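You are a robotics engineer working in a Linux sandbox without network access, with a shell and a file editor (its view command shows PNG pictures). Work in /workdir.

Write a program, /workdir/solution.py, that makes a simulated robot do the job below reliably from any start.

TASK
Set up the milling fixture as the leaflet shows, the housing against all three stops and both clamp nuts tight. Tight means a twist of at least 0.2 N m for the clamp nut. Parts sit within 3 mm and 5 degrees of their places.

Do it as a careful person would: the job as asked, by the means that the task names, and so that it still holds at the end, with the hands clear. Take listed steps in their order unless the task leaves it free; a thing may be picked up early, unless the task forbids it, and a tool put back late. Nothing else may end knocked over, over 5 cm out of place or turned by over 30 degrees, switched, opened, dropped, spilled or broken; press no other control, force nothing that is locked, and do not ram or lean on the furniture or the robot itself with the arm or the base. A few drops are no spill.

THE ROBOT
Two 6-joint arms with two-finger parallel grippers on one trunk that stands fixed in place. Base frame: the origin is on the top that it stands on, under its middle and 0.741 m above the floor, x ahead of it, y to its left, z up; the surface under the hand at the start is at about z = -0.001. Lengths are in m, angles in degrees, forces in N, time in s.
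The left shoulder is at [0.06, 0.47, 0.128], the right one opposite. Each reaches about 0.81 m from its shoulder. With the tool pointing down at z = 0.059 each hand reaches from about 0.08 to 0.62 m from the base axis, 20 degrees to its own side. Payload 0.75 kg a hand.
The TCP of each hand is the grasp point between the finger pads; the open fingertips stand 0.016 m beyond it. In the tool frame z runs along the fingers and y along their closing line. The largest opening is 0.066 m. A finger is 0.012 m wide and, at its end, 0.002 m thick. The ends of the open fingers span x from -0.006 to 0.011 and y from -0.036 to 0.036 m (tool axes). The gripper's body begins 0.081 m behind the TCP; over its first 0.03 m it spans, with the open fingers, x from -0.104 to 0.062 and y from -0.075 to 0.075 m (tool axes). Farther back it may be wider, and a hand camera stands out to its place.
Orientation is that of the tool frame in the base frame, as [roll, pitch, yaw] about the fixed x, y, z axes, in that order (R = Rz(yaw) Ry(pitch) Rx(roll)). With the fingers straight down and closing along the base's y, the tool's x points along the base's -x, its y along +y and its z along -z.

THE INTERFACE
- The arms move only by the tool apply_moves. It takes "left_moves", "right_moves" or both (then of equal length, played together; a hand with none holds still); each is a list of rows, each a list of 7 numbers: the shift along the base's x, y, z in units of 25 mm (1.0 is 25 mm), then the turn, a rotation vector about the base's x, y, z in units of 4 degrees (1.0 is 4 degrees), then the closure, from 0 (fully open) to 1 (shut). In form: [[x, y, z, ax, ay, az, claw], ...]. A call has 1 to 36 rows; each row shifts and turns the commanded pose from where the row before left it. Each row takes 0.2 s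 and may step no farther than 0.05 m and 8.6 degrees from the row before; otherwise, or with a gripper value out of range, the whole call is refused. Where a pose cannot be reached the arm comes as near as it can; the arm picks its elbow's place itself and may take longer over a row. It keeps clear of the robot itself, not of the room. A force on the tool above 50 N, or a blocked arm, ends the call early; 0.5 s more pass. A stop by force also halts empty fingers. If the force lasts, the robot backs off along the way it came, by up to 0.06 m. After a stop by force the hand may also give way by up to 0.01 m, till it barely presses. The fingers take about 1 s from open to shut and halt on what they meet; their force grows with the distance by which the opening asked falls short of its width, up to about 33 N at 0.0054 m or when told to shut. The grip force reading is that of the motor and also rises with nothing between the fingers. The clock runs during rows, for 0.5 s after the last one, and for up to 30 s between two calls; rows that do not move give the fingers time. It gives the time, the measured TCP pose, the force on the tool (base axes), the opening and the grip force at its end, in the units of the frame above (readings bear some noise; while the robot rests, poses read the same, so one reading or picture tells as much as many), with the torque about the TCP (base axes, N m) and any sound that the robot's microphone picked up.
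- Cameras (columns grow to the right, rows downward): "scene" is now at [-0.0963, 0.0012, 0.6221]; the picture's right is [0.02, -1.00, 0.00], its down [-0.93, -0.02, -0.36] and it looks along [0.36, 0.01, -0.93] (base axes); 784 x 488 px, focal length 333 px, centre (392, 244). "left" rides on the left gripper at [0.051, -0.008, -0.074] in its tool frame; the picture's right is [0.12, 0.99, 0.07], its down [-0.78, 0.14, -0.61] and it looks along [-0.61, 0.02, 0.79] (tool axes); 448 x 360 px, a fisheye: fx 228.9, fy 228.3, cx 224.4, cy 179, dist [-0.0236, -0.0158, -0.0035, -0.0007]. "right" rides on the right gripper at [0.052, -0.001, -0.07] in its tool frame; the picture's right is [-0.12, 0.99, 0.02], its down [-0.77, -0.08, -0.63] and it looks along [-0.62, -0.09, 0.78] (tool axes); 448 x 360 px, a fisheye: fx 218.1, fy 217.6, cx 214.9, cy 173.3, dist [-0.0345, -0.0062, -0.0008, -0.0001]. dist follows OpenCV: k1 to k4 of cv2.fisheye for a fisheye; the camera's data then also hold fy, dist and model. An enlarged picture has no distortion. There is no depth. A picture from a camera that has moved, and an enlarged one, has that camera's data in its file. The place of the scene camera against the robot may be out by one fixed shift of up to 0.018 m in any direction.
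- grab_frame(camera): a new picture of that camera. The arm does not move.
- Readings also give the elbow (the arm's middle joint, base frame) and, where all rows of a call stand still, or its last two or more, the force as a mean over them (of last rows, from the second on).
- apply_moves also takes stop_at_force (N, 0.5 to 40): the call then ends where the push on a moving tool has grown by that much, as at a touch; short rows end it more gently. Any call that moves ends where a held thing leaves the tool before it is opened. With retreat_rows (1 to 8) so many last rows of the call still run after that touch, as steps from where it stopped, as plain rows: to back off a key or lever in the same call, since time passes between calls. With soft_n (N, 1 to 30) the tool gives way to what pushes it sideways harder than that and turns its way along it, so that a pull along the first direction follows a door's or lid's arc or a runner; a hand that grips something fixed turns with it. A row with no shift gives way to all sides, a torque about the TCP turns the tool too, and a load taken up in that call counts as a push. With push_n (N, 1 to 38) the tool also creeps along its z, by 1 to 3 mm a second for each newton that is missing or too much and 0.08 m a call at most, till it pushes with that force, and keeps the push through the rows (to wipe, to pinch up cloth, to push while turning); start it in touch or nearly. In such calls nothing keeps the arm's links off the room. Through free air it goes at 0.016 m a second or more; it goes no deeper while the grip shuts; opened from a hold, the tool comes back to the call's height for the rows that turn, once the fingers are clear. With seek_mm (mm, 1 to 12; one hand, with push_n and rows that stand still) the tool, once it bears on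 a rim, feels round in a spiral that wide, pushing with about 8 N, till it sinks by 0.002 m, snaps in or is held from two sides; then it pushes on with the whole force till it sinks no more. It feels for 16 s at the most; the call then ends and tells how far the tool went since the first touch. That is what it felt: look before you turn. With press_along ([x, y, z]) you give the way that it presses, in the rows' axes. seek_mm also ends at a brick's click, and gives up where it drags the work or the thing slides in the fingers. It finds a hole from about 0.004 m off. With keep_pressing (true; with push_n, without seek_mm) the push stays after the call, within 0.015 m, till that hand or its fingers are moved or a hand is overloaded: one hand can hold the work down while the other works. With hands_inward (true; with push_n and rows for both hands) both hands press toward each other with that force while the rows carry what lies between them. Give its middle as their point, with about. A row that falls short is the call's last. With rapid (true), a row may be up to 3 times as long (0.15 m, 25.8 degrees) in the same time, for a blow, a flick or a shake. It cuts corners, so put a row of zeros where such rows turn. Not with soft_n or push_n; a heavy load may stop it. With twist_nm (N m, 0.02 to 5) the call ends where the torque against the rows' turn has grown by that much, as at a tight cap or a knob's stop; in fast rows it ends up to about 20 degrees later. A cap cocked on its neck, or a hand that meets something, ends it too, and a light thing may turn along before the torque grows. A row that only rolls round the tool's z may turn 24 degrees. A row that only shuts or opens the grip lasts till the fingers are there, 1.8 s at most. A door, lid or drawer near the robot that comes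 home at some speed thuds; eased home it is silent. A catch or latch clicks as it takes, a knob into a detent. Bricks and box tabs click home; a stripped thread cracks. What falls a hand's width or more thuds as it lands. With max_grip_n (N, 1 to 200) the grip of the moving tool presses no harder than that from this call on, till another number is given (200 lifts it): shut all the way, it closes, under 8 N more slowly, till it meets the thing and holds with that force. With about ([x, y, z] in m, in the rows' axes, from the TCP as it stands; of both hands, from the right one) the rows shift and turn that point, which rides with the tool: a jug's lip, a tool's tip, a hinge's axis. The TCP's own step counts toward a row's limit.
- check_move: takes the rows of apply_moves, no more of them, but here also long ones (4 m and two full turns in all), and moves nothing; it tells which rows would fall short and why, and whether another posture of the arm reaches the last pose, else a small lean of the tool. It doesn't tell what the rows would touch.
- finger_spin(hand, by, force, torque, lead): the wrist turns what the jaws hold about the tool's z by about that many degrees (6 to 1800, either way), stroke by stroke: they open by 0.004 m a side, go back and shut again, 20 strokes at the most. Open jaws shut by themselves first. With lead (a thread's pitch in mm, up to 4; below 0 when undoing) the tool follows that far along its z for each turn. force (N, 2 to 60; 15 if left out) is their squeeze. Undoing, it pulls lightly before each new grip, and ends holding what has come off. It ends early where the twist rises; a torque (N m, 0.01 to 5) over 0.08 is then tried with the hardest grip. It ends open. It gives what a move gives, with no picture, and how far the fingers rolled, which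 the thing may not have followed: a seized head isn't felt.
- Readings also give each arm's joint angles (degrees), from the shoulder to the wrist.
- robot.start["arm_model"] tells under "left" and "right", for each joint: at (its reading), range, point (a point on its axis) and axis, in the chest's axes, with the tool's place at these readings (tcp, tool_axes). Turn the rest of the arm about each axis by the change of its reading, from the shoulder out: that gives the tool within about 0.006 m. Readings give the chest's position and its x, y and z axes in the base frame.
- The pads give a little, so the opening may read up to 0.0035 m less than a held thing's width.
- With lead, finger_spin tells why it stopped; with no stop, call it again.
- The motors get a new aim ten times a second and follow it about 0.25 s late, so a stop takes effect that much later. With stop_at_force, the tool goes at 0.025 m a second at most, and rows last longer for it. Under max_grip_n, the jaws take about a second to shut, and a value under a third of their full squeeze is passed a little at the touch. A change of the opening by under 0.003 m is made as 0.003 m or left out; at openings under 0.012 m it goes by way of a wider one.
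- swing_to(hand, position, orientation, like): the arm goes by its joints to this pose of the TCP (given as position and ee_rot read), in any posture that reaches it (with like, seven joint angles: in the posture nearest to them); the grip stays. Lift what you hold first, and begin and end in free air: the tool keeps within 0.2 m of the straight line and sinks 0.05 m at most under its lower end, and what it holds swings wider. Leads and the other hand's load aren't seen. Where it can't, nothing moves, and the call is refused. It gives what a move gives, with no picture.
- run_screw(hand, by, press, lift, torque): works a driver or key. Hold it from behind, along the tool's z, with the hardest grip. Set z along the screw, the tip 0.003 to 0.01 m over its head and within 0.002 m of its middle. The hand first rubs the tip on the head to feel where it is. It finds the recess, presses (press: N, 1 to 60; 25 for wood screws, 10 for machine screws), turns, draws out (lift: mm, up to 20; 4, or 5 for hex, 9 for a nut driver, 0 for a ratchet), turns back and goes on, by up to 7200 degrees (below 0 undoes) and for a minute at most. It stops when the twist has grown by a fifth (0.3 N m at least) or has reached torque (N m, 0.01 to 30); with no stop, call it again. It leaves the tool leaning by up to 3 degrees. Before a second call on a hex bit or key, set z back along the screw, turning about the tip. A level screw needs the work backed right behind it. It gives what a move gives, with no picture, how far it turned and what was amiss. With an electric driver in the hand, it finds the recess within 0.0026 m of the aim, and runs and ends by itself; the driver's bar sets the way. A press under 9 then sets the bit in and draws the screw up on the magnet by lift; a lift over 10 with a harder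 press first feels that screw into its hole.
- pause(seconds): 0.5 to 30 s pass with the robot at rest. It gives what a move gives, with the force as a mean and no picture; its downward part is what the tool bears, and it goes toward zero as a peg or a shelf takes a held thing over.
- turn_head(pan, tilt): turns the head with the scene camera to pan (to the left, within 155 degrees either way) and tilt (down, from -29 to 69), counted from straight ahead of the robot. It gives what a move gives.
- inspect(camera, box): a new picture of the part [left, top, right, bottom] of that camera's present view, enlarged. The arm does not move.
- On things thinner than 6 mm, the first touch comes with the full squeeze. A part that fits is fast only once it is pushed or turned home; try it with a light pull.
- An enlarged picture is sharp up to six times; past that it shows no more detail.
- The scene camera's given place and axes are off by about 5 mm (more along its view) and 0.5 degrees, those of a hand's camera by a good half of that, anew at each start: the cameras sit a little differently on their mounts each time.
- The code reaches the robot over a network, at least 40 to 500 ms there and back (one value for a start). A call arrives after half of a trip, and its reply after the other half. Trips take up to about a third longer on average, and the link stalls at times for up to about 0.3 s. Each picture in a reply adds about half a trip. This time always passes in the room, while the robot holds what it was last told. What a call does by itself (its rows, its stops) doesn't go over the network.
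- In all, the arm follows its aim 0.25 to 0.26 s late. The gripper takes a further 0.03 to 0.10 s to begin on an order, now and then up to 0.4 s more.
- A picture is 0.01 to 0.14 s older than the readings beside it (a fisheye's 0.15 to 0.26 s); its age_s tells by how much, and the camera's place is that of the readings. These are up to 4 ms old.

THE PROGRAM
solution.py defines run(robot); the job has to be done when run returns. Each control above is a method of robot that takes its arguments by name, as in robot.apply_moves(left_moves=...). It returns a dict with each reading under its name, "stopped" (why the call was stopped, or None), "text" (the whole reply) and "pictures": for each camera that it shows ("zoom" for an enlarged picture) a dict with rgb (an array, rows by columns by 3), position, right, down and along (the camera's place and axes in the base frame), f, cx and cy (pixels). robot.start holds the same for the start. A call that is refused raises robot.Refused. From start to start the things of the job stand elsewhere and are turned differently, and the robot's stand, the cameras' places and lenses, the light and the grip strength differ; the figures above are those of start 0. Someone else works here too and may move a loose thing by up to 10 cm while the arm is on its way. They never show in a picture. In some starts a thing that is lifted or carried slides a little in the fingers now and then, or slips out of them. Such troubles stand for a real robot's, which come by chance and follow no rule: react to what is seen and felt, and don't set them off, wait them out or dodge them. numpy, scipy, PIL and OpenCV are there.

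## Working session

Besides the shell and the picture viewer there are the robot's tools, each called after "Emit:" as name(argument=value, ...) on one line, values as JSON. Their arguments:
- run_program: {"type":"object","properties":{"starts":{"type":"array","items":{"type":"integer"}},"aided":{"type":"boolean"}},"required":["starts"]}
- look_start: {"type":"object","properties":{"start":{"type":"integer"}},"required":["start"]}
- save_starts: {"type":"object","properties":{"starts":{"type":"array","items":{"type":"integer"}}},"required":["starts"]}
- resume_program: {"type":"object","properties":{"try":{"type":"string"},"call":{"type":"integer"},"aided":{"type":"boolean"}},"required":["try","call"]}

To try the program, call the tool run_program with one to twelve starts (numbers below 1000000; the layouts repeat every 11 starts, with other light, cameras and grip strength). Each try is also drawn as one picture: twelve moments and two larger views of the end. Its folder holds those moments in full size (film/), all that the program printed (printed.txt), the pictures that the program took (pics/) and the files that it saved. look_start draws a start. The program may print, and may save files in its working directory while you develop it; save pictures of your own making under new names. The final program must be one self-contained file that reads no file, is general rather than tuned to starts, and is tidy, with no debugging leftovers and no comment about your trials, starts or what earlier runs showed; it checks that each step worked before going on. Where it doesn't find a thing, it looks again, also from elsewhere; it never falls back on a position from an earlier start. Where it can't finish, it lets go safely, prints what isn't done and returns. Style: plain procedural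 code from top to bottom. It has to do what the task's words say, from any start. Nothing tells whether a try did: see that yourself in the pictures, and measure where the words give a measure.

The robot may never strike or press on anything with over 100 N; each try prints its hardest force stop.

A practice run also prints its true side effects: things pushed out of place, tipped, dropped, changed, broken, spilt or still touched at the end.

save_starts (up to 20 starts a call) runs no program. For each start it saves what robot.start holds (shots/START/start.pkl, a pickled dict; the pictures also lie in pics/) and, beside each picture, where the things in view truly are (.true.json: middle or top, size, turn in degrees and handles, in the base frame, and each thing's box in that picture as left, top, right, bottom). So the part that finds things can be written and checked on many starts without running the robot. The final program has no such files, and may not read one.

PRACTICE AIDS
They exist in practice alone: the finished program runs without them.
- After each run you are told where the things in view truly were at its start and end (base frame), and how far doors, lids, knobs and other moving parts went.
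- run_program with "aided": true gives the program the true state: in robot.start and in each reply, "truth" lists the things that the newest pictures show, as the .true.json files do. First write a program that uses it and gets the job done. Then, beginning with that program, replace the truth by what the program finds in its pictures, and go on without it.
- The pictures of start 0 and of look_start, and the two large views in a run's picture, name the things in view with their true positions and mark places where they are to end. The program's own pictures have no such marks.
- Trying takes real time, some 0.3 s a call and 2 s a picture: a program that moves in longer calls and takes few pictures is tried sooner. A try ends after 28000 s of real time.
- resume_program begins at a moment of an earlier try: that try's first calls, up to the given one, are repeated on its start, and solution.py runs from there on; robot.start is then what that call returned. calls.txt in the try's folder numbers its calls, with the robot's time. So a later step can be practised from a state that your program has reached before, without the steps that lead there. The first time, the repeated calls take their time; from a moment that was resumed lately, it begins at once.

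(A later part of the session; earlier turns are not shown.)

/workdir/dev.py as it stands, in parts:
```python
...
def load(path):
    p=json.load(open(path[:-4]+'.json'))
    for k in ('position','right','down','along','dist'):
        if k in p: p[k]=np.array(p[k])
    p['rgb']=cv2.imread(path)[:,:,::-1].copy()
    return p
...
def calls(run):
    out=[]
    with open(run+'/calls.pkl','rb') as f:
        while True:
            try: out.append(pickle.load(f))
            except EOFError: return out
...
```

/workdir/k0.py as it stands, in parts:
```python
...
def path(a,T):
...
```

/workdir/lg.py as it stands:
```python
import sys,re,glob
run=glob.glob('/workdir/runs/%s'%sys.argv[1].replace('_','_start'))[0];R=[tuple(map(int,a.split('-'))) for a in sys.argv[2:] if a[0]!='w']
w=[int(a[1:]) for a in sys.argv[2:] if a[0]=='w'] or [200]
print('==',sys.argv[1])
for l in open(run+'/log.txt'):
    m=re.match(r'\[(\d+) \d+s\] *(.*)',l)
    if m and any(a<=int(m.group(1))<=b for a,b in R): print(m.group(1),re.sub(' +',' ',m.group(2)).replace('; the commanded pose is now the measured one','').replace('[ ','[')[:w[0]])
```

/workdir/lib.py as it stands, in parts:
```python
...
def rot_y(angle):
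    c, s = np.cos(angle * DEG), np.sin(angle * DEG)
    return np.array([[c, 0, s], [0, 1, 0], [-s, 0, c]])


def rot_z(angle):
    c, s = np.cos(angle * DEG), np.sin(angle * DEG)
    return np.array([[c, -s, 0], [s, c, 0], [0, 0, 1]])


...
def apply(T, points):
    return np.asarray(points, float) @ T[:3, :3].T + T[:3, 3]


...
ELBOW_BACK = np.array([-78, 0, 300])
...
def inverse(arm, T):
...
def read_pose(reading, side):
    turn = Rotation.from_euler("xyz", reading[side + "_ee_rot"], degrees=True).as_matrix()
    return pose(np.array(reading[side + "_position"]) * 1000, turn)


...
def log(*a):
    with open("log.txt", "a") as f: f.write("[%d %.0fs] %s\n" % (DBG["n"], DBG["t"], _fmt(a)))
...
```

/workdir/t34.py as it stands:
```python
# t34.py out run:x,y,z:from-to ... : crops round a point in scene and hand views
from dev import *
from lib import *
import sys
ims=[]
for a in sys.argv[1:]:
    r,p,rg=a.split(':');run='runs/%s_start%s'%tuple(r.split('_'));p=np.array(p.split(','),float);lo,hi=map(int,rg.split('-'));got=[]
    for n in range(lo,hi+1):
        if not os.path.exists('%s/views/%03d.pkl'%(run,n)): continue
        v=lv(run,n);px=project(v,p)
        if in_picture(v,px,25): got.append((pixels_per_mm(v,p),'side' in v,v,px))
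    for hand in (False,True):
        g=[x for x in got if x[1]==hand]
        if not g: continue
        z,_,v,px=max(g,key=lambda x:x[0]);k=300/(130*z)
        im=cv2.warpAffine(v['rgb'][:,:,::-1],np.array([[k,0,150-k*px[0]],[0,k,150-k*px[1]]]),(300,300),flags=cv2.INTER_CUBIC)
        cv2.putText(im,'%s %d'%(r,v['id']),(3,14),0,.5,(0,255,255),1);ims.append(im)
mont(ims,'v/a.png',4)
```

```bash
cd /workdir && python3 t34.py 034_39:158,-374,0:60-100 034_39:158,-374,0:600-680 034_39:-114,-368,0:60-100 034_39:76,90,10:600-680 034_39:122,-3,64:1060-1075; python3 lg.py 034_39 60-80 w150 | head -50;  python3 lg.py 034_39 598-680 w150 | grep -v "\. fit" | head -70
```

```text
== 034_39
62 . calibration view 62 [115.26 -60.12 167.88] [93.19 11.31 93.5 -22.15 60.4 94.54] True
65 . calibration view 65 [132.19 -176.6 140.44] [76.71 -1.52 109.39 2.51 65.61 1.27] True
65 adjust rms 0.56 max 2.25 plate [154.95 3.8 21.92] -84.81 len 280.60 table -0.13
68 leaflet 0.66 [376.1 -13.92 -0.13] -86.60
77 . survey stop pin 0.84 [275.05 220.73 19.92] 0.84 up [0. 0. 1.] True 
77 . survey stop pin 0.81 [98.65 313.14 19.92] 0.81 up [0. 0. 1.] True 
77 . survey stop pin 0.79 [331.72 -238.67 19.92] 0.79 up [0. 0. 1.] True 
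77 . survey strap 0.76 [132.24 -257.22 -0.13] 0.76 up [0. 0. 1.] True 
77 . survey nut 0.72 [-16.71 235.58 -0.13] 0.72 up [0. 0. 1.] True 
77 . survey nut 0.69 [18.17 161.24 -0.13] 0.69 up [0. 0. 1.] True 
77 . survey rest pad 0.67 [128.83 272.89 19.92] 0.67 up [0. 0. 1.] True 
77 . survey housing 0.62 [248.58 -278.26 -0.13] 0.62 up [0. 0. 1.] True 
77 . survey rest pad 0.62 [266.91 320.86 19.92] 0.62 up [0. 0. 1.] True 
77 . survey setting block 0.61 [338.82 -308.42 19.92] 0.61 up [0. 0. 1.] True 
77 . survey heel post 0.60 [270.73 270.63 19.92] 0.60 up [0. 0. 1.] True 
77 . survey heel post 0.54 [326.47 -188.57 19.92] 0.54 up [0. 0. 1.] True 
77 . survey rest pad 0.48 [159.95 233.44 19.92] 0.48 up [0. 0. 1.] True 
77 . survey strap 0.42 [-114.45 -368.18 -0.13] 0.42 up [0. 0. 1.] True 
77 . survey strap 0.39 [140.32 -368.75 -0.13] 0.39 up [0. 0. 1.] False 
77 . survey strap 0.37 [164.94 -382.76 -0.13] 0.37 up [0. 0. 1.] False 
77 . survey strap 0.33 [-123.95 205.77 -0.13] 0.33 up [0. 0. 1.] False 
77 . survey heel post 0.32 [14.47 149.44 19.92] 0.32 up [0. 0. 1.] False 
77 . survey heel post 0.30 [386.1 -107.34 19.92] 0.30 up [0. 0. 1.] False 
77 . survey rest pad 0.28 [-49.02 -586.89 19.92] 0.28 up [0. 0. 1.] False 
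77 . survey rest pad 0.28 [-113.34 337.66 19.92] 0.28 up [0. 0. 1.] False 
77 . survey setting block 0.28 [380.19 -160.43 19.92] 0.28 up [0. 0. 1.] False 
77 . survey rest pad 0.27 [-78.47 -160.31 19.92] 0.27 up [0. 0. 1.] False 
77 . survey heel post 0.27 [-18.06 218.71 19.92] 0.27 up [0. 0. 1.] False 
77 checkpoint 77
79 plan rest pad [129. 273. 20.] up [0. 0. 1.] -> [-38. 18. 0. 0.] ('left', 0) lean 0 span 16 cost 11.53 [-69. -3. 133. -2. 51. -7.] [-74. 35. 82. -2. 65
== 034_39
598 after strap gaps 598 -1.20(0.5)[-0.6 -0.1] -0.59(0.6)[-0.5 -0.2] -0.23(0.8)[-1.4 -0.1] H [-1.9 1.3 -0.5] 0.63 0.66
598 checkpoint 598
598 NO PLAN strap 0 95 [-114.45 -368.18 -0.13] up [0. 0. 1.]
598 TROUBLE strap [(False, 26.8), (False, 65.8)]
600 plate from the head 0.73 [0.16 0.58 0. ]
609 LOST strap [-114.45 -368.18 -0.13]
609 . survey strap 0.55 [135.69 38.89 110.3 ] 0.35 up [1. 0. 0.] True 
613 EXAMINE strap [135.52 44.9 109.8 ] [611, 613] 
613 . survey strap 0.52 [250.71 306.64 19.92] 0.32 up [0. 0. 1.] True 
619 EXAMINE strap [250.76 306.14 25.93] [616, 619] 
619 . survey strap 0.52 [127.11 5.01 76.27] 0.32 up [0. -1. 0.] True 
624 EXAMINE strap [133.05 6.08 76.27] [622, 624] 
624 . survey strap 0.51 [212.75 10.23 34.21] 0.31 up [0. -1. 0.] True 
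630 EXAMINE strap [206.81 9.19 34.21] [627, 630] 
630 . survey strap 0.47 [238.78 306.85 11.7 ] 0.27 up [-0. 1. 0.] True 
630 . survey strap 0.47 [517.96 -630.84 11.7 ] 0.27 up [-0. 1. 0.] True 
632 EXAMINE strap [522.84 -627.29 11.7 ] [] 
632 . survey strap 0.47 [276.79 235.38 31.74] 0.27 up [-0. 1. 0.] True 
638 EXAMINE strap [270.75 235.29 31.74] [635, 638] 
638 . survey strap 0.46 [135.38 51.48 110.3 ] 0.26 up [1. 0. 0.] True 
638 . survey strap 0.46 [139.69 -79.4 68.24] 0.26 up [1. 0. 0.] True 
644 EXAMINE strap [141.11 -73.55 67.74] [642, 644] 
644 . survey strap 0.46 [254.13 271.26 19.92] 0.26 up [0. 0. 1.] True 
651 EXAMINE strap [254.17 270.76 25.93] [648, 651] 
651 . survey strap 0.46 [253.86 274.11 19.92] 0.26 up [0. 0. 1.] True 
651 . survey strap 0.45 [330.08 -212. 19.92] 0.25 up [0. 0. 1.] True 
651 . survey strap 0.44 [264.57 231.7 31.74] 0.24 up [0. -1. 0.] True 
651 . survey strap 0.43 [265.98 304.83 31.94] 0.23 up [-0. -0. -1.] True 
651 . survey strap 0.42 [272.2 241.27 31.94] 0.22 up [-0. 0. -1.] True 
651 . survey strap 0.42 [181.52 33.97 64.45] 0.22 up [0. 0. 1.] True 
651 . survey strap 0.40 [257.45 269.91 31.94] 0.20 up [-0. 0. -1.] True 
651 . survey strap 0.37 [269.66 236.71 19.92] 0.17 up [0. 0. 1.] True 
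651 . survey strap 0.33 [257.13 269.79 31.94] 0.13 up [-0. 0. -1.] True 
651 . survey strap 0.32 [254.75 232.6 19.92] 0.12 up [0. 0. 1.] True 
651 . survey strap 0.31 [255.27 231.23 31.94] 0.11 up [-0. 0. -1.] True 
651 . survey strap 0.28 [145.89 -65.23 68.24] 0.08 up [1. 0. 0.] True 
651 . survey strap 0.27 [138.64 0.59 76.47] 0.07 up [-0. 0. -1.] True 
651 HAND VIEWS
665 . travel (50, 0) 15.07 14
672 . survey strap 0.47 [84.69 88.13 34.21] 0.27 up [-0. 1. 0.] True 
678 EXAMINE strap [87.54 93.45 34.21] [675, 678] 
678 . survey strap 0.46 [308.39 120.09 11.7 ] 0.26 up [-0. 1. 0.] False 
678 . survey strap 0.46 [393.72 411.15 11.7 ] 0.26 up [-0. 1. 0.] False 
678 . survey strap 0.43 [383.66 388.55 11.7 ] 0.23 up [-0. 1. 0.] False 
678 . survey strap 0.43 [399.2 415.1 11.7] 0.23 up [0. -1. 0.] False 
678 . survey strap 0.39 [211.39 -28.15 34.42] 0.19 up [-0. 0. -1.] False 
678 . survey strap 0.38 [407.66 405.88 11.7 ] 0.18 up [-0. 1. 0.] False 
678 . survey strap 0.38 [211.95 -34.46 34.42] 0.18 up [-0. -0. -1.] False 
678 . survey strap 0.38 [205.43 37.09 34.42] 0.18 up [-0. 0. -1.] False 
678 . survey strap 0.35 [211.62 -33.33 22.39] 0.15 up [0. 0. 1.] False 
678 . survey strap 0.35 [205.02 39.28 22.39] 0.15 up [0. 0. 1.] False 
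678 . survey strap 0.33 [211.46 -31.63 22.39] 0.13 up [0. 0. 1.] False 
678 . survey strap 0.32 [-6.38 -7.55 11.9 ] 0.12 up [-0. 0. -1.] False 
678 . survey strap 0.30 [-48.6 26.88 11.7 ] 0.10 up [0. -1. 0.] False 
678 . survey strap 0.29 [77.09 90.72 68.24] 0.09 up [1. 0. 0.] False 
678 checkpoint 678
678 NO PLAN strap 0 100 [76.66 90.54 11.67] up [0. -1. 0.]
678 TROUBLE strap [(False, 65.8), (False, 65.8)]
```

View /workdir/v/a.png

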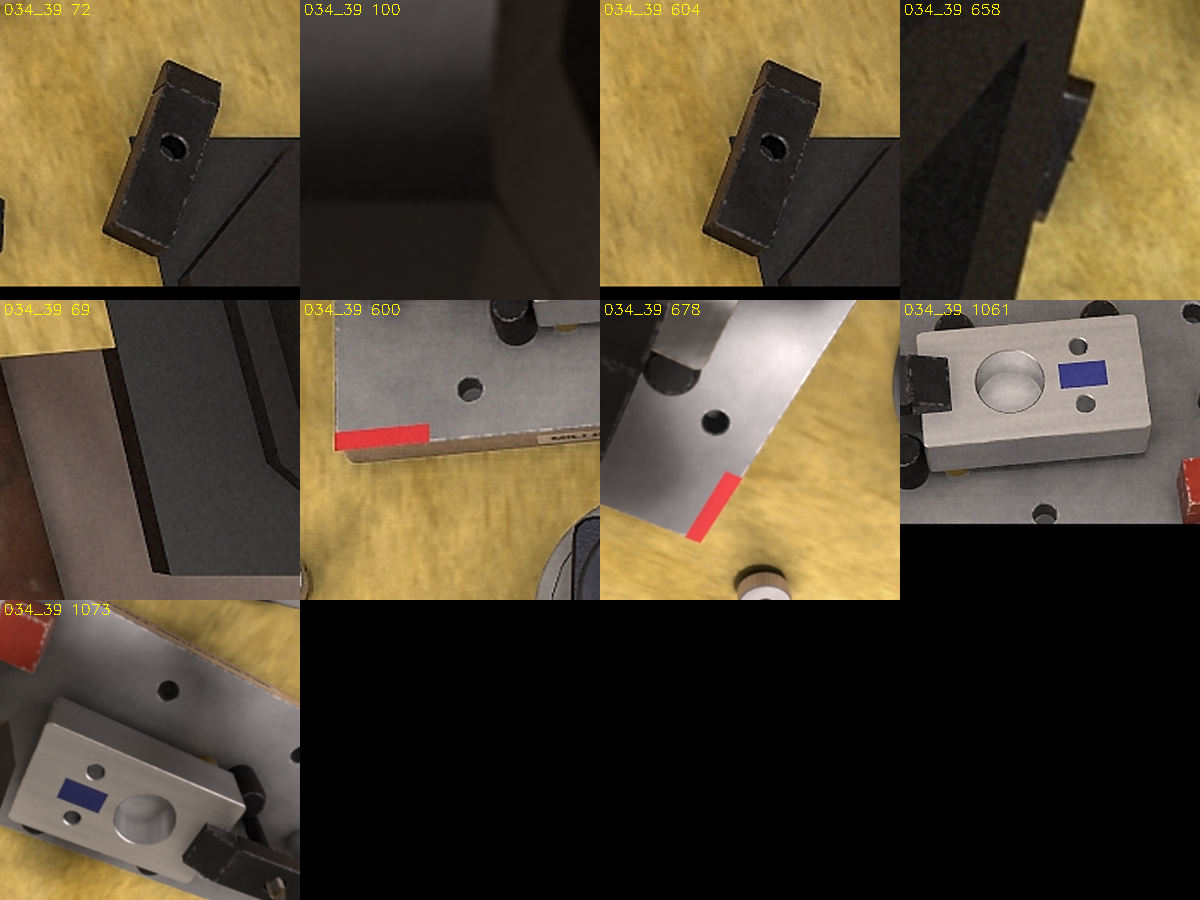

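```bash
cd /workdir; ls shots; python3 -c "
import json
t=json.load(open('shots/6/pics/000_scene.true.json')); print(type(t)); print([x for x in (t if isinstance(t,list) else t['things']) if 'strap' in x['name']])"; cat t31.py; cat t45.py
```

```text
0
1
10
11
12
13
14
15
16
17
18
19
2
3
4
5
6
7
8
9
<class 'dict'>
[{'name': 'strap clamp', 'centre': [0.189, -0.3, 0.006], 'size': [0.097, 0.026, 0.013], 'yaw': -103.0, 'tilt': 0, 'foot_top_z': [-0.001, 0.012], 'box': [472, 197, 524, 212]}, {'name': 'strap clamp', 'centre': [0.212, -0.42, 0.006], 'size': [0.097, 0.026, 0.013], 'yaw': -29.0, 'tilt': 0, 'foot_top_z': [-0.001, 0.012], 'box': [540, 162, 559, 205]}]
from dev import *
import lib,sys
from lib import *
lib.log=lib.trace=lambda *a:print(*a)
def ck(run,n):
    J=pickle.load(open('runs/%s/ck%d.pkl'%(run,n),'rb'));return J
lib.cramped=lambda j,h:0
if __name__=='__main__':
  J=ck('024_start24',592);print(J['plate'][:3,3],heading(J['plate'][:,0]),J['scale'])
  for t in J['things']:
    if t['kind'] in('nut','leaflet'): print(t['kind'],t['pose'][:3,3],heading(t['pose'][:,0]))
  for t in J['things']:
    if t['kind']=='nut':
        H=holds(J,t,t['pose'],LEANS);print({s:min([h['cost'] for h in H if h['manner'][0]==s and h['manner'][2]==0],default=None) for s in('left','right')})
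  for st in stopovers(J,[t for t in J['things'] if t['kind']=='nut'][0]):
        T=seat_pose(J,st);H=holds(J,[t for t in J['things'] if t['kind']=='nut'][0],T,LEANS);print(T[:3,3],{(s,l):np.round(min([h['cost'] for h in H if h['manner'][0]==s and (h['manner'][2]==0 or l)],default=-1),1) for s in('left','right') for l in (0,1)})
  t=[t for t in J['things'] if t['kind']=='nut'][0]
  for x in range(60,381,20):
    row=''
    for y in range(160,-161,-20):
        T=pose((x,y,J['table']))
        room=min(distances(ring(16,5)+T[:3,3],*b).min() for b in bodies(J))
        if room<0: row+='   #';continue
        H=holds(J,t,T,[0]);c=sum(min([h['cost'] for h in H if h['manner'][0]==s],default=np.inf) for s in('left','right'))
        row+='%4.0f'%c if c<999 else '   .'
    print(x,row)
from t31 import *
import time
for a in sys.argv[1:]:
    r,n=a.split(':');J=ck('%s_start%s'%tuple(r.split('_')),int(n));t=J['things'][-1];seat=open_steps(J)[0][1]
    for i in range(3):
        if plan_carry(J,t,seat): break
        t0=time.time();p=plan_push(J,t)
        if not p: print('no push');break
        print(' push',p['way'],p['pose'][:3,2],apply(p['pose'],FINGERTIPS)-middle_of(J,t['kind'],t['pose']),joints_for(p['arm'],p['pose']).round(),'%.0fs'%(time.time()-t0));t['pose']=shifted(t['pose'],p['way']*.8)
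```

Emit:
save_starts(starts=[1001,1002,1003,1004,1005,1006,1007,1008,1009,1010,1011,1012,1013,1014,1015,1016,1017,1018,1019,1020])

```text
shots/1001: start.pkl, pics/000_scene.true.json, pics/000_right.true.json, pics/000_left.true.json
shots/1002: start.pkl, pics/000_scene.true.json, pics/000_right.true.json, pics/000_left.true.json
shots/1003: start.pkl, pics/000_scene.true.json, pics/000_right.true.json, pics/000_left.true.json
shots/1004: start.pkl, pics/000_scene.true.json, pics/000_right.true.json, pics/000_left.true.json
shots/1005: start.pkl, pics/000_scene.true.json, pics/000_right.true.json, pics/000_left.true.json
shots/1006: start.pkl, pics/000_scene.true.json, pics/000_right.true.json, pics/000_left.true.json
shots/1007: start.pkl, pics/000_scene.true.json, pics/000_right.true.json, pics/000_left.true.json
shots/1008: start.pkl, pics/000_scene.true.json, pics/000_right.true.json, pics/000_left.true.json
shots/1009: start.pkl, pics/000_scene.true.json, pics/000_right.true.json, pics/000_left.true.json
shots/1010: start.pkl, pics/000_scene.true.json, pics/000_right.true.json, pics/000_left.true.json
shots/1011: start.pkl, pics/000_scene.true.json, pics/000_right.true.json, pics/000_left.true.json
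shots/1012: start.pkl, pics/000_scene.true.json, pics/000_right.true.json, pics/000_left.true.json
shots/1013: start.pkl, pics/000_scene.true.json, pics/000_right.true.json, pics/000_left.true.json
shots/1014: start.pkl, pics/000_scene.true.json, pics/000_right.true.json, pics/000_left.true.json
shots/1015: start.pkl, pics/000_scene.true.json, pics/000_right.true.json, pics/000_left.true.json
shots/1016: start.pkl, pics/000_scene.true.json, pics/000_right.true.json, pics/000_left.true.json
shots/1017: start.pkl, pics/000_scene.true.json, pics/000_right.true.json, pics/000_left.true.json
shots/1018: start.pkl, pics/000_scene.true.json, pics/000_right.true.json, pics/000_left.true.json
shots/1019: start.pkl, pics/000_scene.true.json, pics/000_right.true.json, pics/000_left.true.json
shots/1020: start.pkl, pics/000_scene.true.json, pics/000_right.true.json, pics/000_left.true.json
```

```bash
cd /workdir && cat > t60.py <<'E'
import json,glob,numpy as np,sys
R=[]
for f in glob.glob('shots/*/pics/000_scene.true.json'):
    s=int(f.split('/')[1]);T=json.load(open(f))['things']
    R.append((s%11,s,T))
for l,s,T in sorted(R,key=lambda r:r[:2]):
    if len(sys.argv)>1 and str(l) not in sys.argv[1:]: continue
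    g=lambda n:[(round(t['centre'][0]*1000),round(t['centre'][1]*1000),int(t['yaw'])) for t in T if t['name']==n]
    print(l,s,'P',*g('fixture plate'),'S',*g('strap clamp'),'N',*[x[:2] for x in g('clamp nut')],'B',*g('setting block'))
E
python3 t60.py | tr -d ','
```

```text
0 0 P (202 7 -85) S (59 -222 -77) (192 -346 -121) N (35 280) (39 124) B (316 -297 93)
0 11 P (202 7 -85) S (59 -222 -77) (192 -346 -121) N (35 280) (39 124) B (316 -297 93)
0 1001 P (202 7 -85) S (59 -222 -77) (192 -346 -121) N (35 280) (39 124) B (316 -297 93)
0 1012 P (202 7 -85) S (59 -222 -77) (192 -346 -121) N (35 280) (39 124) B (316 -297 93)
1 1 P (181 53 -82) S (19 -117 -97) (102 -295 -106) N (8 314) (10 173) B (365 -249 87)
1 12 P (181 53 -82) S (19 -117 -97) (102 -295 -106) N (8 314) (10 173) B (365 -249 87)
1 1002 P (181 53 -82) S (19 -117 -97) (102 -295 -106) N (8 314) (10 173) B (365 -249 87)
1 1013 P (181 53 -82) S (19 -117 -97) (102 -295 -106) N (8 314) (10 173) B (365 -249 87)
2 2 P (157 0 -86) S (-38 -199 -65) (103 -237 -114) N (12 267) (37 147) B (300 -339 102)
2 13 P (157 0 -86) S (-38 -199 -65) (103 -237 -114) N (12 267) (37 147) B (300 -339 102)
2 1003 P (157 0 -86) S (-38 -199 -65) (103 -237 -114) N (12 267) (37 147) B (300 -339 102)
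2 1014 P (157 0 -86) S (-38 -199 -65) (103 -237 -114) N (12 267) (37 147) B (300 -339 102)
3 3 P (171 -28 -76) S (16 -238 -87) (214 -432 -87) N (81 139) (-45 83) B (361 -302 101)
3 14 P (171 -28 -76) S (16 -238 -87) (214 -432 -87) N (81 139) (-45 83) B (361 -302 101)
3 1004 P (171 -28 -76) S (16 -238 -87) (214 -432 -87) N (81 139) (-45 83) B (361 -302 101)
3 1015 P (171 -28 -76) S (16 -238 -87) (214 -432 -87) N (81 139) (-45 83) B (361 -302 101)
4 4 P (201 24 -89) S (9 -196 -84) (85 -224 -98) N (33 267) (27 173) B (307 -252 90)
4 15 P (201 24 -89) S (9 -196 -84) (85 -224 -98) N (33 267) (27 173) B (307 -252 90)
4 1005 P (201 24 -89) S (9 -196 -84) (85 -224 -98) N (33 267) (27 173) B (307 -252 90)
4 1016 P (201 24 -89) S (9 -196 -84) (85 -224 -98) N (33 267) (27 173) B (307 -252 90)
5 5 P (208 -28 -97) S (33 -188 -84) (-6 -310 -73) N (-9 277) (59 222) B (275 -411 89)
5 16 P (208 -28 -97) S (33 -188 -84) (-6 -310 -73) N (-9 277) (59 222) B (275 -411 89)
5 1006 P (208 -28 -97) S (33 -188 -84) (-6 -310 -73) N (-9 277) (59 222) B (275 -411 89)
5 1017 P (208 -28 -97) S (33 -188 -84) (-6 -310 -73) N (-9 277) (59 222) B (275 -411 89)
6 6 P (209 -40 -84) S (189 -300 -103) (212 -420 -29) N (36 190) (71 116) B (395 -353 96)
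6 17 P (209 -40 -84) S (189 -300 -103) (212 -420 -29) N (36 190) (71 116) B (395 -353 96)
6 1007 P S (189 -300 -103) (212 -420 -29) N (36 190) (71 116) B (395 -353 96)
6 1018 P (209 -40 -84) S (189 -300 -103) (212 -420 -29) N (36 190) (71 116) B (395 -353 96)
7 7 P (193 -95 -90) S (-5 -210 -63) (185 -518 -85) N (52 187) (116 99) B (308 -478 82)
7 18 P (193 -95 -90) S (-5 -210 -63) (185 -518 -85) N (52 187) (116 99) B (308 -478 82)
7 1008 P (193 -95 -90) S (-5 -210 -63) (185 -518 -85) N (52 187) (116 99) B (308 -478 82)
7 1019 P (193 -95 -90) S (-5 -210 -63) (185 -518 -85) N (52 187) (116 99) B (308 -478 82)
8 8 P (199 17 -89) S (18 -157 -98) (112 -313 -119) N (18 167) (75 173) B (325 -328 91)
8 19 P (199 17 -89) S (18 -157 -98) (112 -313 -119) N (18 167) (75 173) B (325 -328 91)
8 1009 P (199 17 -89) S (18 -157 -98) (112 -313 -119) N (18 167) (75 173) B (325 -328 91)
8 1020 P (199 17 -89) S (18 -157 -98) (112 -313 -119) N (18 167) (75 173) B (325 -328 91)
9 9 P (145 -11 -82) S (100 -275 -60) (0 -312 -72) N (-74 98) (65 137) B (316 -247 95)
9 1010 P (145 -11 -82) S (100 -275 -60) (0 -312 -72) N (-74 98) (65 137) B (316 -247 95)
10 10 P (186 7 -84) S (20 -241 -103) (251 -404 -89) N (70 271) (-41 179) B (360 -337 95)
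10 1011 P (186 7 -84) S (20 -241 -103) (251 -404 -89) N (70 271) (-41 179) B (360 -337 95)
```

```bash
cd /workdir && for r in runs/03[1234]_*; do grep -A1 "EXAMINE" $r/log.txt | grep -v "^--" | tr -s ' ' | awk -v r=${r#runs/} '/EXAMINE/{k=$4" "$5; n=$1} /\. fit/{sub(/.*\. fit /,""); print r,n,k,$0}' ; done | sed 's/_start/_/' | awk '{print}' | grep strap | awk '($5+0>8 || $6+0>8)' | cut -c1-140 | sed -E 's/strap \[[-0-9.]*//' | head -60; cat t47.py
```

```text
031_10 [924  54.49 0.53 [ 41.97 -256.35 -0.28] up [-0.01 0. 1. ] TRUE[ 3. 0.3 -0.7] tilt 0/0.7
031_10 [1000  86.03 0.62 [ 245.58 -406.1 -0.33] up [-0.02 0.01 1. ] TRUE[ 3.4 0.1 -0.7] tilt 0/1.3
031_4 [1228  50.68 0.52 [157.19 107.87 26.98] up [-0.03 0.02 1. ] TRUE[-148.2 -303.9 -22. ] tilt 0/2.2
031_4 [1300  49.91 0.50 [ 92.88 -209.15 5.39] up [-0.01 -0. 1. ] TRUE[ -7.9 -14.9 -0.4] tilt 0/0.8
031_4 [1424  55.02 0.55 [ 153.67 -153.87 5.75] up [-0. -0.01 -1. ] TRUE[-68.7 -70.1 -0.8] tilt 0/179.6
031_4 [1432  58.35 0.55 [145.86 200.72 5.84] up [-0. -0.04 -1. ] TRUE[-136.9 -396.7 -0.8] tilt 0/177.8
031_4 [1461  63.24 0.57 [145.87 200.6 6.03] up [-0. -0.04 -1. ] TRUE[-136.9 -396.6 -1. ] tilt 0/177.8
031_4 [1476  62.92 0.57 [145.56 200.82 5.6 ] up [-0. -0.04 -1. ] TRUE[-136.6 -396.8 -0.6] tilt 0/177.6
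031_4 [1491  65.55 0.58 [145.79 200.47 5.72] up [-0.01 -0.03 -1. ] TRUE[-136.8 -396.5 -0.7] tilt 0/178.2
031_4 [1506  58.22 0.55 [145.67 200.44 5.99] up [-0.01 -0.03 -1. ] TRUE[-136.7 -396.4 -1. ] tilt 0/178.1
031_4 [1521  59.47 0.55 [145.65 200.47 6.02] up [-0. -0.04 -1. ] TRUE[-136.7 -396.5 -1. ] tilt 0/177.9
031_4 [1536  61.32 0.56 [145.58 200.33 5.76] up [-0.01 -0.03 -1. ] TRUE[-136.6 -396.3 -0.8] tilt 0/178.2
031_4 [1551  63.10 0.57 [145.92 200.37 5.79] up [-0. -0.04 -1. ] TRUE[-136.9 -396.4 -0.8] tilt 0/177.7
031_4 [1566  66.97 0.58 [145.63 200.35 5.5 ] up [-0.01 -0.03 -1. ] TRUE[-136.6 -396.3 -0.5] tilt 0/178.0
031_4 [1581  61.73 0.56 [145.68 200.46 5.73] up [-0.01 -0.03 -1. ] TRUE[-136.7 -396.5 -0.7] tilt 0/178.1
031_4 [1596  64.81 0.57 [145.73 200.52 5.89] up [-0.01 -0.03 -1. ] TRUE[-136.7 -396.5 -0.9] tilt 0/178.1
031_6 [976  61.54 0.53 [ 183.42 -295.09 6.85] up [-0. -0. 1.] TRUE[ 3.6 2.1 -0.8] tilt 0/0.3
031_6 [1043  68.95 0.59 [ 204.38 -409.53 7.16] up [ 0. -0.01 -1. ] TRUE[ 4.6 2.5 -1.2] tilt 180/179.3
031_6 [1120  8.48 0.39 [ 235.15 -132.77 51.36] up [-0.07 1. -0.02] TRUE[-17.1 5.8 19.6] tilt 4/91.3
031_6 [1125  53.64 0.52 [ 216.5 -130.39 72.21] up [0.06 0. 1. ] TRUE[ 1.5 3.4 -1.2] tilt 4/3.3
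031_7 [1269  56.40 0.52 [ 4.95 -217.12 0.63] up [-0.01 -0.01 1. ] TRUE[ 0.1 0.1 -0.6] tilt 0/1.0
031_7 [1317  69.89 0.56 [ 184.8 -517.68 1.05] up [0. 0.01 1. ] TRUE[ 0.2 -0.3 -1.1] tilt 0/0.5
031_7 [1361  59.09 0.54 [ 266.74 -571.76 1.44] up [ 0. -0. -1.] TRUE[ 0.3 -0.2 -1.4] tilt 180/179.9
031_8 [1193  55.77 0.51 [ 5.3 -141.79 -2.57] up [-0. -0. 1.] TRUE[ 2.7 -1.2 -0.4] tilt 0/0.2
031_8 [1266  43.47 0.48 [ 116.29 -322.43 -1.94] up [-0. 0.05 1. ] TRUE[ 4.7 0.4 -1.1] tilt 0/3.0
031_8 [1345  22.50 0.53 [264.43 -28.11 2.38] up [ 0. -0.2 -0.98] TRUE[-64.4 -41.9 60.6] tilt 4/168.3
031_8 [1366  41.50 0.69 [260.44 -24.75 7.08] up [ 0. -0.13 -0.99] TRUE[-60.4 -45.3 55.9] tilt 4/172.3
031_8 [1387  43.05 0.71 [260.49 -25.13 6.78] up [ 0.01 -0.14 -0.99] TRUE[-60.5 -44.9 56.2] tilt 4/172.1
031_8 [1416  24.85 0.65 [265.44 52.98 1.29] up [ 0.01 -0.04 -1. ] TRUE[-68.4 52. 64.7] tilt 2/177.5
031_8 [1431  9.29 0.45 [264.9 35.48 -3.74] up [0.01 0.02 1. ] TRUE[-67.9 69.5 69.7] tilt 2/1.1
031_8 [1445  31.39 0.61 [264.75 -31.85 1.86] up [-0.01 0.24 -0.97] TRUE[-64.7 -38.2 61.1] tilt 4/166.1
031_8 [1460  11.60 0.41 [217.66 -68.52 43.19] up [ 0.08 0.32 -0.94] TRUE[-17.7 -1.5 19.8] tilt 4/160.6
031_8 [1466  42.63 0.71 [260.67 -27.29 6.76] up [ 0. -0.14 -0.99] TRUE[-60.7 -42.7 56.2] tilt 4/172.2
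031_8 [1487  42.28 0.73 [260.48 -24.86 6.8 ] up [ 0. -0.13 0.99] TRUE[-60.5 -45.1 56.2] tilt 4/7.5
031_8 [1516  44.37 0.72 [260.51 60.46 7.16] up [-0.01 -0.12 0.99] TRUE[-63.5 44.5 58.8] tilt 2/7.0
031_8 [1531  26.82 0.53 [268.47 57.47 1.13] up [-0. -0.98 -0.2 ] TRUE[-71.5 47.5 64.9] tilt 2/101.6
031_8 [1546  27.47 0.67 [265.44 53.06 1.37] up [ 0.02 -0.05 -1. ] TRUE[-68.4 51.9 64.6] tilt 2/176.8
031_9 [364  60.71 0.54 [ 98.6 -243.65 -0.65] up [-0. 0.01 1. ] TRUE[-2.6 -1.3 0.7] tilt 0/0.4
031_9 [1212  67.14 0.55 [ 96.48 -234.58 -0.62] up [-0.01 0.01 1. ] TRUE[-2.5 -0.4 0.6] tilt 0/0.4
031_9 [1287  35.40 0.45 [ 12.43 -325.2 -0.59] up [-0. 0.01 1. ] TRUE[-3.4 0.2 0.6] tilt 0/0.3
031_9 [1301  20.90 0.45 [193.47 293.77 3.6 ] up [ 0. -0.99 0.11] TRUE[ -58.5 -228.8 55.4] tilt 0/83.7
031_9 [1307  16.58 0.41 [191.74 292.63 6.33] up [ 0.01 -1. 0.05] TRUE[ -56.7 -227.6 52.7] tilt 0/87.2
031_9 [1312  19.06 0.42 [121.15 49.24 86.59] up [-0.01 -1. -0.01] TRUE[ 13.9 15.8 -27.6] tilt 0/90.5
031_9 [1318  50.04 0.66 [165.38 237.16 0.62] up [-0. 0.05 1. ] TRUE[ -30.4 -172.2 58.4] tilt 0/2.9
031_9 [1333  28.14 0.53 [202.1 298.13 1.36] up [-0.01 0.01 -1. ] TRUE[ -67.1 -233.1 57.6] tilt 0/178.9
031_9 [1348  27.49 0.53 [201.95 298.09 1.33] up [-0.01 0.02 -1. ] TRUE[ -67. -233.1 57.7] tilt 0/178.6
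031_9 [1363  26.53 0.52 [201.98 297.87 1.05] up [-0.01 0.01 -1. ] TRUE[ -67. -232.9 57.9] tilt 0/179.3
031_9 [1378  28.12 0.56 [199.86 295.26 1.72] up [-0.01 0.05 -1. ] TRUE[ -64.9 -230.3 57.3] tilt 0/177.4
031_9 [1393  29.44 0.57 [199.83 294.99 2.1 ] up [-0.01 0.05 -1. ] TRUE[ -64.8 -230. 56.9] tilt 0/177.1
031_9 [1408  32.05 0.59 [197.27 290.86 1.37] up [-0.01 0.04 -1. ] TRUE[ -62.3 -225.9 57.6] tilt 0/177.7
031_9 [1423  32.69 0.60 [197.3 290.6 1.11] up [-0.01 0.05 -1. ] TRUE[ -62.3 -225.6 57.9] tilt 0/177.1
031_9 [1438  28.19 0.56 [199.86 294.82 1.37] up [-0.01 0.04 -1. ] TRUE[ -64.9 -229.8 57.6] tilt 0/177.5
031_9 [1453  32.98 0.59 [194.43 285.81 1.45] up [-0.01 -0.04 1. ] TRUE[ -59.4 -220.8 57.5] tilt 0/2.1
031_9 [1468  28.35 0.54 [200.73 296.28 1.76] up [-0.01 0.04 -1. ] TRUE[ -65.7 -231.3 57.2] tilt 0/177.8
031_9 [1483  26.65 0.52 [201.03 297.31 1.68] up [-0.01 0.04 -1. ] TRUE[ -66. -232.3 57.3] tilt 0/177.8
032_15 [1021  54.72 0.51 [ 7.87 -214.21 4.53] up [-0.01 -0. 1. ] TRUE[-1.9 -1.8 0.5] tilt 0/0.6
032_15 [1096  38.28 0.46 [ 25.78 -243.23 4.95] up [ 0.02 0. -1. ] TRUE[-0.8 -1.8 0.1] tilt 180/178.6
032_15 [1144  48.34 0.52 [ 172.95 -159.62 2.1 ] up [ 0.01 -0.15 -0.99] TRUE[-4. -1.4 2.9] tilt 180/171.6
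032_15 [1162  42.84 0.50 [ 172.6 -159.47 2.52] up [ 0.02 -0.17 -0.98] TRUE[-3.6 -1.5 2.5] tilt 180/169.9
032_15 [1192  50.99 0.53 [ 204.4 -193.46 3.11] up [ 0.01 -0.17 -0.99] TRUE[-1.4 -2.5 1.9] tilt 180/170.3
from t42 import *
lib.trace=lambda *a:None
for d in sorted(glob.glob('runs/%s_start*'%sys.argv[1])):
    L=open(d+'/log.txt').readlines();seen=[]
    for a,b in zip(L,L[1:]):
        if 'EXAMINE '+sys.argv[2] in a and ' fit ' in b and float(b.split('fit')[1].split()[0])>15:
            tag='%s_%s:%s'%(sys.argv[1],d.split('start')[1],a.split()[0][1:]);J,kind,mid,S=case(tag)
            if any(norm(mid-m)<10 for m in seen): continue
            seen.append(mid);T=best_pose(J,kind,mid,S);F=sorted(lib.DBG['fits'],key=lambda f:-f[0]);o=[f for f in F if (f[2]*F[0][2])[:3,:3].sum()<2][0]
            print(tag,T is not None,mid.round(),*['| %.0f %.2f up %.2f'%(f[0],f[1],f[2][2,2]) for f in (F[0],o)],re.sub(r'\s+',' ',b.split('TRUE')[-1])[-30:],flush=True)
```

```bash
cd /workdir && python3 lg.py 034_44 555-720 w190 | grep -E "plan|STOP|travel|wall|RESYNC" | head -40; grep -i wall runs/034_start44/log.txt runs/033_start33/log.txt | head; cat t14.py
```

```text
561 plan strap [55. -223. -1.] up [0. 0. 1.] -> [-82 0 42 0] ('right', 37) lean 12 span 23 cost 4.75 [89. 1. 136. 4. 30. -21.] [76. 51. 48. 2. 69. -23.]
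584 plan strap [125. -291. -1.] up [-0. 0. 1.] -> [-82 0 42 0] ('right', 37) lean 12 span 23 cost 5.64 [64. -10. 146. 10. 33. -46.] [76. 51. 48. 2. 69. -23.]
584 . travel (0, 50) 17.19 14
585 STOP right stopped in row 22 (right hand): the arm was blocked (upper arm on something outside) [0.8 5.4 -0.9]
586 STOP right stopped in row 2 (right hand): the arm was blocked (upper arm on something outside) [2.1 5. 0.1]
604 plan strap [125. -291. -1.] up [0. 0. 1.] -> [-82 0 42 0] ('right', 37) lean 12 span 23 cost 11.78 [64. -10. 146. 10. 33. -45.] [76. 51. 48. 2. 69. -23.]
604 . travel (0, 50) 17.19 14
605 STOP right stopped in row 22 (right hand): the arm was blocked (upper arm on something outside) [0.1 -1.2 -1.5]
625 plan strap [125. -291. -1.] up [-0. 0. 1.] -> [-82 0 42 0] ('right', 37) lean 12 span 23 cost 17.78 [64. -10. 146. 10. 33. -45.] [76. 51. 48. 2. 69. -23.]
625 . travel (0, 50) 17.19 14
626 STOP right stopped in row 22 (right hand): the arm was blocked (upper arm on something outside) [0.5 -0.7 -1.6]
627 STOP right stopped in row 1 (right hand): the arm was blocked (upper arm on something outside) [1.6 1.3 0.1]
645 plan strap [125. -291. -1.] up [-0. -0. 1.] -> [-82 0 42 0] ('right', 37) lean 12 span 23 cost 23.78 [64. -10. 146. 10. 33. -46.] [76. 51. 48. 2. 69. -23.]
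645 . travel (0, 50) 17.19 14
646 STOP right stopped in row 22 (right hand): the arm was blocked (upper arm on something outside) [-0.1 -0.2 -2. ]
662 RESYNC [1.56 -0.56 -0.71 -0.81 3.03 1.74]
666 plan strap [125. -292. -1.] up [0. 0. 1.] -> [-82 0 42 0] ('right', 60) lean 24 span 23 cost 25.61 [62. -8. 148. 32. 23. -68.] [76. 50. 53. 8. 54. -26.]
666 . travel (0, 50) 17.19 14
667 STOP right stopped in row 22 (right hand): the arm was blocked (upper arm on something outside) [-0.5 -2. -1.8]
669 STOP right stopped in row 1 (right hand): the arm was blocked (upper arm on something outside) [0.7 1.7 0.1]
687 plan strap [125. -291. -1.] up [-0. 0. 1.] -> [-82 0 42 0] ('right', 63) lean 0 span 23 cost 25.78 [66. -9. 144. -2. 43. -35.] [76. 53. 43. -2. 82. -21.]
703 . travel (50, 0) 17.19 14
runs/034_start44/log.txt:[8 7s] wall -607.48 0.04 0.90
runs/033_start33/log.txt:[8 7s] wall -602.30 0.05 0.80
from dev import *
from lib import *
import sys
def replay(run):
    st=int(run.split('start')[1])
    class R: start=pickle.load(open('shots/%s/start.pkl'%st,'rb'))
    A={h:make_arm(R,h) for h in('left','right')}
    for n,k,kw,r in calls(run):
        if k!='apply_moves': continue
        h='left' if 'left_moves' in kw else 'right';a=A[h];C=a['command'];c0=inverse(a,C);q0=a['joints'];cs=[]
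        for row in kw[h+'_moves']:
            C=pose(C[:3,3]+np.array(row[:3])*25,from_vector([0,0,0,*(np.array(row[3:6])*4)])[:3,:3]@C[:3,:3]);cs.append(inverse(a,C))
        a['command']=C;take_reading(a,r)
        yield n,h,a,c0,np.array(cs),q0,a['joints'],r
        if r['stopped'] or 'out of reach' in r['text']: a['command']=read_pose(r,h)
if __name__=='__main__':
    run=sys.argv[1];R=[tuple(map(int,a.split('-'))) for a in sys.argv[2:]]
    for n,h,a,c0,cs,q0,q,r in replay(run):
        if any(lo<=n<=hi for lo,hi in R): print(n,len(cs),'dc',cs[-1]-c0,'dq',q-q0,'lead',cs[-1]-q+sag(q),a['force'])
```

```bash
cd /workdir && nproc && cat > t61.py <<'E'
from t31 import *
import re
for d in sorted(glob.glob('runs/0[123]*_start*')):
    if not os.path.exists(d+'/calls.pkl') or 'upper arm on something outside' not in open(d+'/log.txt').read(): continue
    cks=glob.glob(d+'/ck*.pkl')
    if not cks: continue
    J=pickle.load(open(cks[0],'rb'));a=J['arms'][1]
    for n,k,kw,r in calls(d):
        if r.get('stopped') and 'upper arm on something outside' in r['stopped']:
            h='right' if 'right hand' in r['stopped'] else 'left';a=J['arms'][h=='right']
            q=inverse(a,read_pose(r,h))+a['errors'][:6];e=a['shoulder']+rot_z(q[0])@rot_y(q[1])@ELBOW_BACK
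            print(d[5:],n,h,q[:3].round(1),'err',a['errors'][:2],'elbow',e.round(),'off wall',apply(inv(a['wall']),e)[1].round() if 'wall' in a else '',re.findall(r'wall (.*)',open(d+'/log.txt').read())[:1])
E
python3 t61.py 2>&1 | cut -c1-170 | head -50; grep -h " wall " runs/03[34]*/log.txt | cut -d']' -f2 | tr '\n' ';'
```

```text
2
Traceback (most recent call last):
  File "/workdir/t61.py", line 4, in <module>
    if not os.path.exists(d+'/calls.pkl') or 'upper arm on something outside' not in open(d+'/log.txt').read(): continue
                                                                                     ~~~~^^^^^^^^^^^^^^
FileNotFoundError: [Errno 2] No such file or directory: 'runs/012_start0/log.txt'
 wall -672.88 0.19 0.75; wall -617.00 0.08 0.83; wall -599.75 -0.04 0.67; wall -681.95 0.07 1.50; wall -347.50 -0.78 54.11; wall -586.34 0.05 0.94; wall -648.69 0.09 1.12; wall -623.98 0.09 0.69; wall -602.30 0.05 0.80; wall -586.31 0.14 0.66; wall -614.00 0.00 0.00; wall -674.38 0.19 0.75; wall -600.69 0.09 1.12; wall -616.71 -0.04 0.86; wall -638.16 0.08 1.18; wall -690.88 -0.06 0.75; wall -594.39 0.05 0.64; wall -660.69 0.09 1.12; wall -618.96 0.07 1.11; wall -607.48 0.04 0.90; wall -586.13 0.14 0.81; wall -608.00 0.00 0.00;
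```

View /workdir/runs/034_start44/film.png

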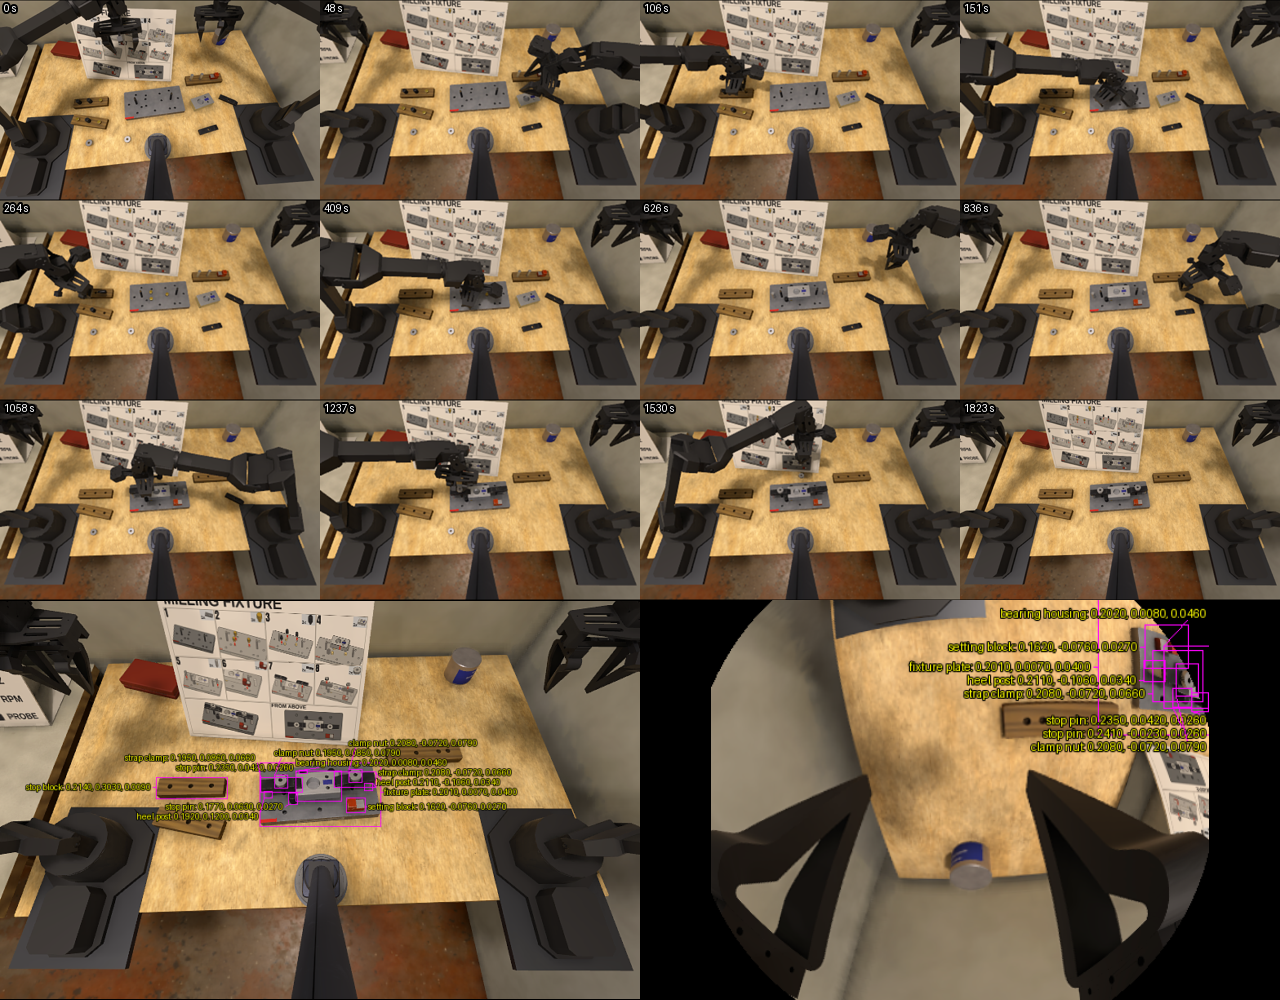

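```bash
cd /workdir && sed -i "s|if not os.path.exists(d+'/calls.pkl') or|if not os.path.exists(d+'/calls.pkl') or not os.path.exists(d+'/log.txt') or|" t61.py && python3 t61.py 2>&1 | cut -c1-170 | head -50; grep -n "def find_wall" -A12 src/h_survey.py
```

```text
016_start1 582 right [ 74.1 -17.5 126.7] err [ 2.   -0.33] elbow [  15. -628.  391.] off wall  []
016_start1 585 right [ 74.3 -17.5 124.7] err [ 2.   -0.33] elbow [  16. -629.  391.] off wall  []
016_start1 588 right [ 74.6 -17.5 124.4] err [ 2.   -0.33] elbow [  16. -629.  391.] off wall  []
016_start1 591 right [ 74.5 -17.6 124.7] err [ 2.   -0.33] elbow [  16. -629.  391.] off wall  []
032_start5 1150 right [112.9 -26.2 117.7] err [ 0.6  -0.24] elbow [ 139. -656.  363.] off wall 13.0 ['-620.17 -0.03 0.58']
034_start44 585 right [ 65.5 -21.5 134.3] err [-0.64  0.04] elbow [ -16. -636.  378.] off wall 17.0 ['-607.48 0.04 0.90']
034_start44 586 right [ 65.4 -21.5 128.1] err [-0.64  0.04] elbow [ -16. -636.  378.] off wall 17.0 ['-607.48 0.04 0.90']
034_start44 605 right [ 63.6 -21.9 131.9] err [-0.64  0.04] elbow [ -22. -635.  377.] off wall 18.0 ['-607.48 0.04 0.90']
034_start44 626 right [ 64.3 -21.8 131.6] err [-0.64  0.04] elbow [ -19. -636.  378.] off wall 18.0 ['-607.48 0.04 0.90']
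034_start44 627 right [ 64.3 -21.8 129.4] err [-0.64  0.04] elbow [ -20. -635.  378.] off wall 18.0 ['-607.48 0.04 0.90']
034_start44 646 right [ 64.9 -21.7 131. ] err [-0.64  0.04] elbow [ -17. -636.  378.] off wall 17.0 ['-607.48 0.04 0.90']
034_start44 667 right [ 62.9 -22.  134.8] err [-0.64  0.04] elbow [ -24. -634.  377.] off wall 19.0 ['-607.48 0.04 0.90']
034_start44 669 right [ 62.7 -22.  129.2] err [-0.64  0.04] elbow [ -25. -634.  377.] off wall 19.0 ['-607.48 0.04 0.90']
246:def find_wall(job):
247-    """A wall stands a little beyond the table's right edge. Gives its frame, with y into the room."""
248-    view = scene_view(job, box_corners((150, -850, 0), (480, -430, 0)))
249-    x, y = np.mgrid[190:430:8, -800:-490:3]
250-    warmth = tints(view, np.c_[x.ravel(), y.ravel(), np.full(x.size, job["table"])])[:, 1:].sum(1).reshape(x.shape)
251-    edge = y[0, ndimage.gaussian_filter1d(warmth, 3, order=1, mode="nearest").argmax(1)]
252-    slope, offset = theilslopes(edge, x[:, 0])[:2]
253-    log("wall", offset, slope, np.median(np.abs(edge - offset - slope * x[:, 0])))  #DBG
254-    return pose((0, min(offset - 45, -590), 0), rot_z(np.arctan(slope) / DEG))
255-
256-
257-def note_racks(job):
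258-    """The racks lie under the rows of pegged parts."""
```

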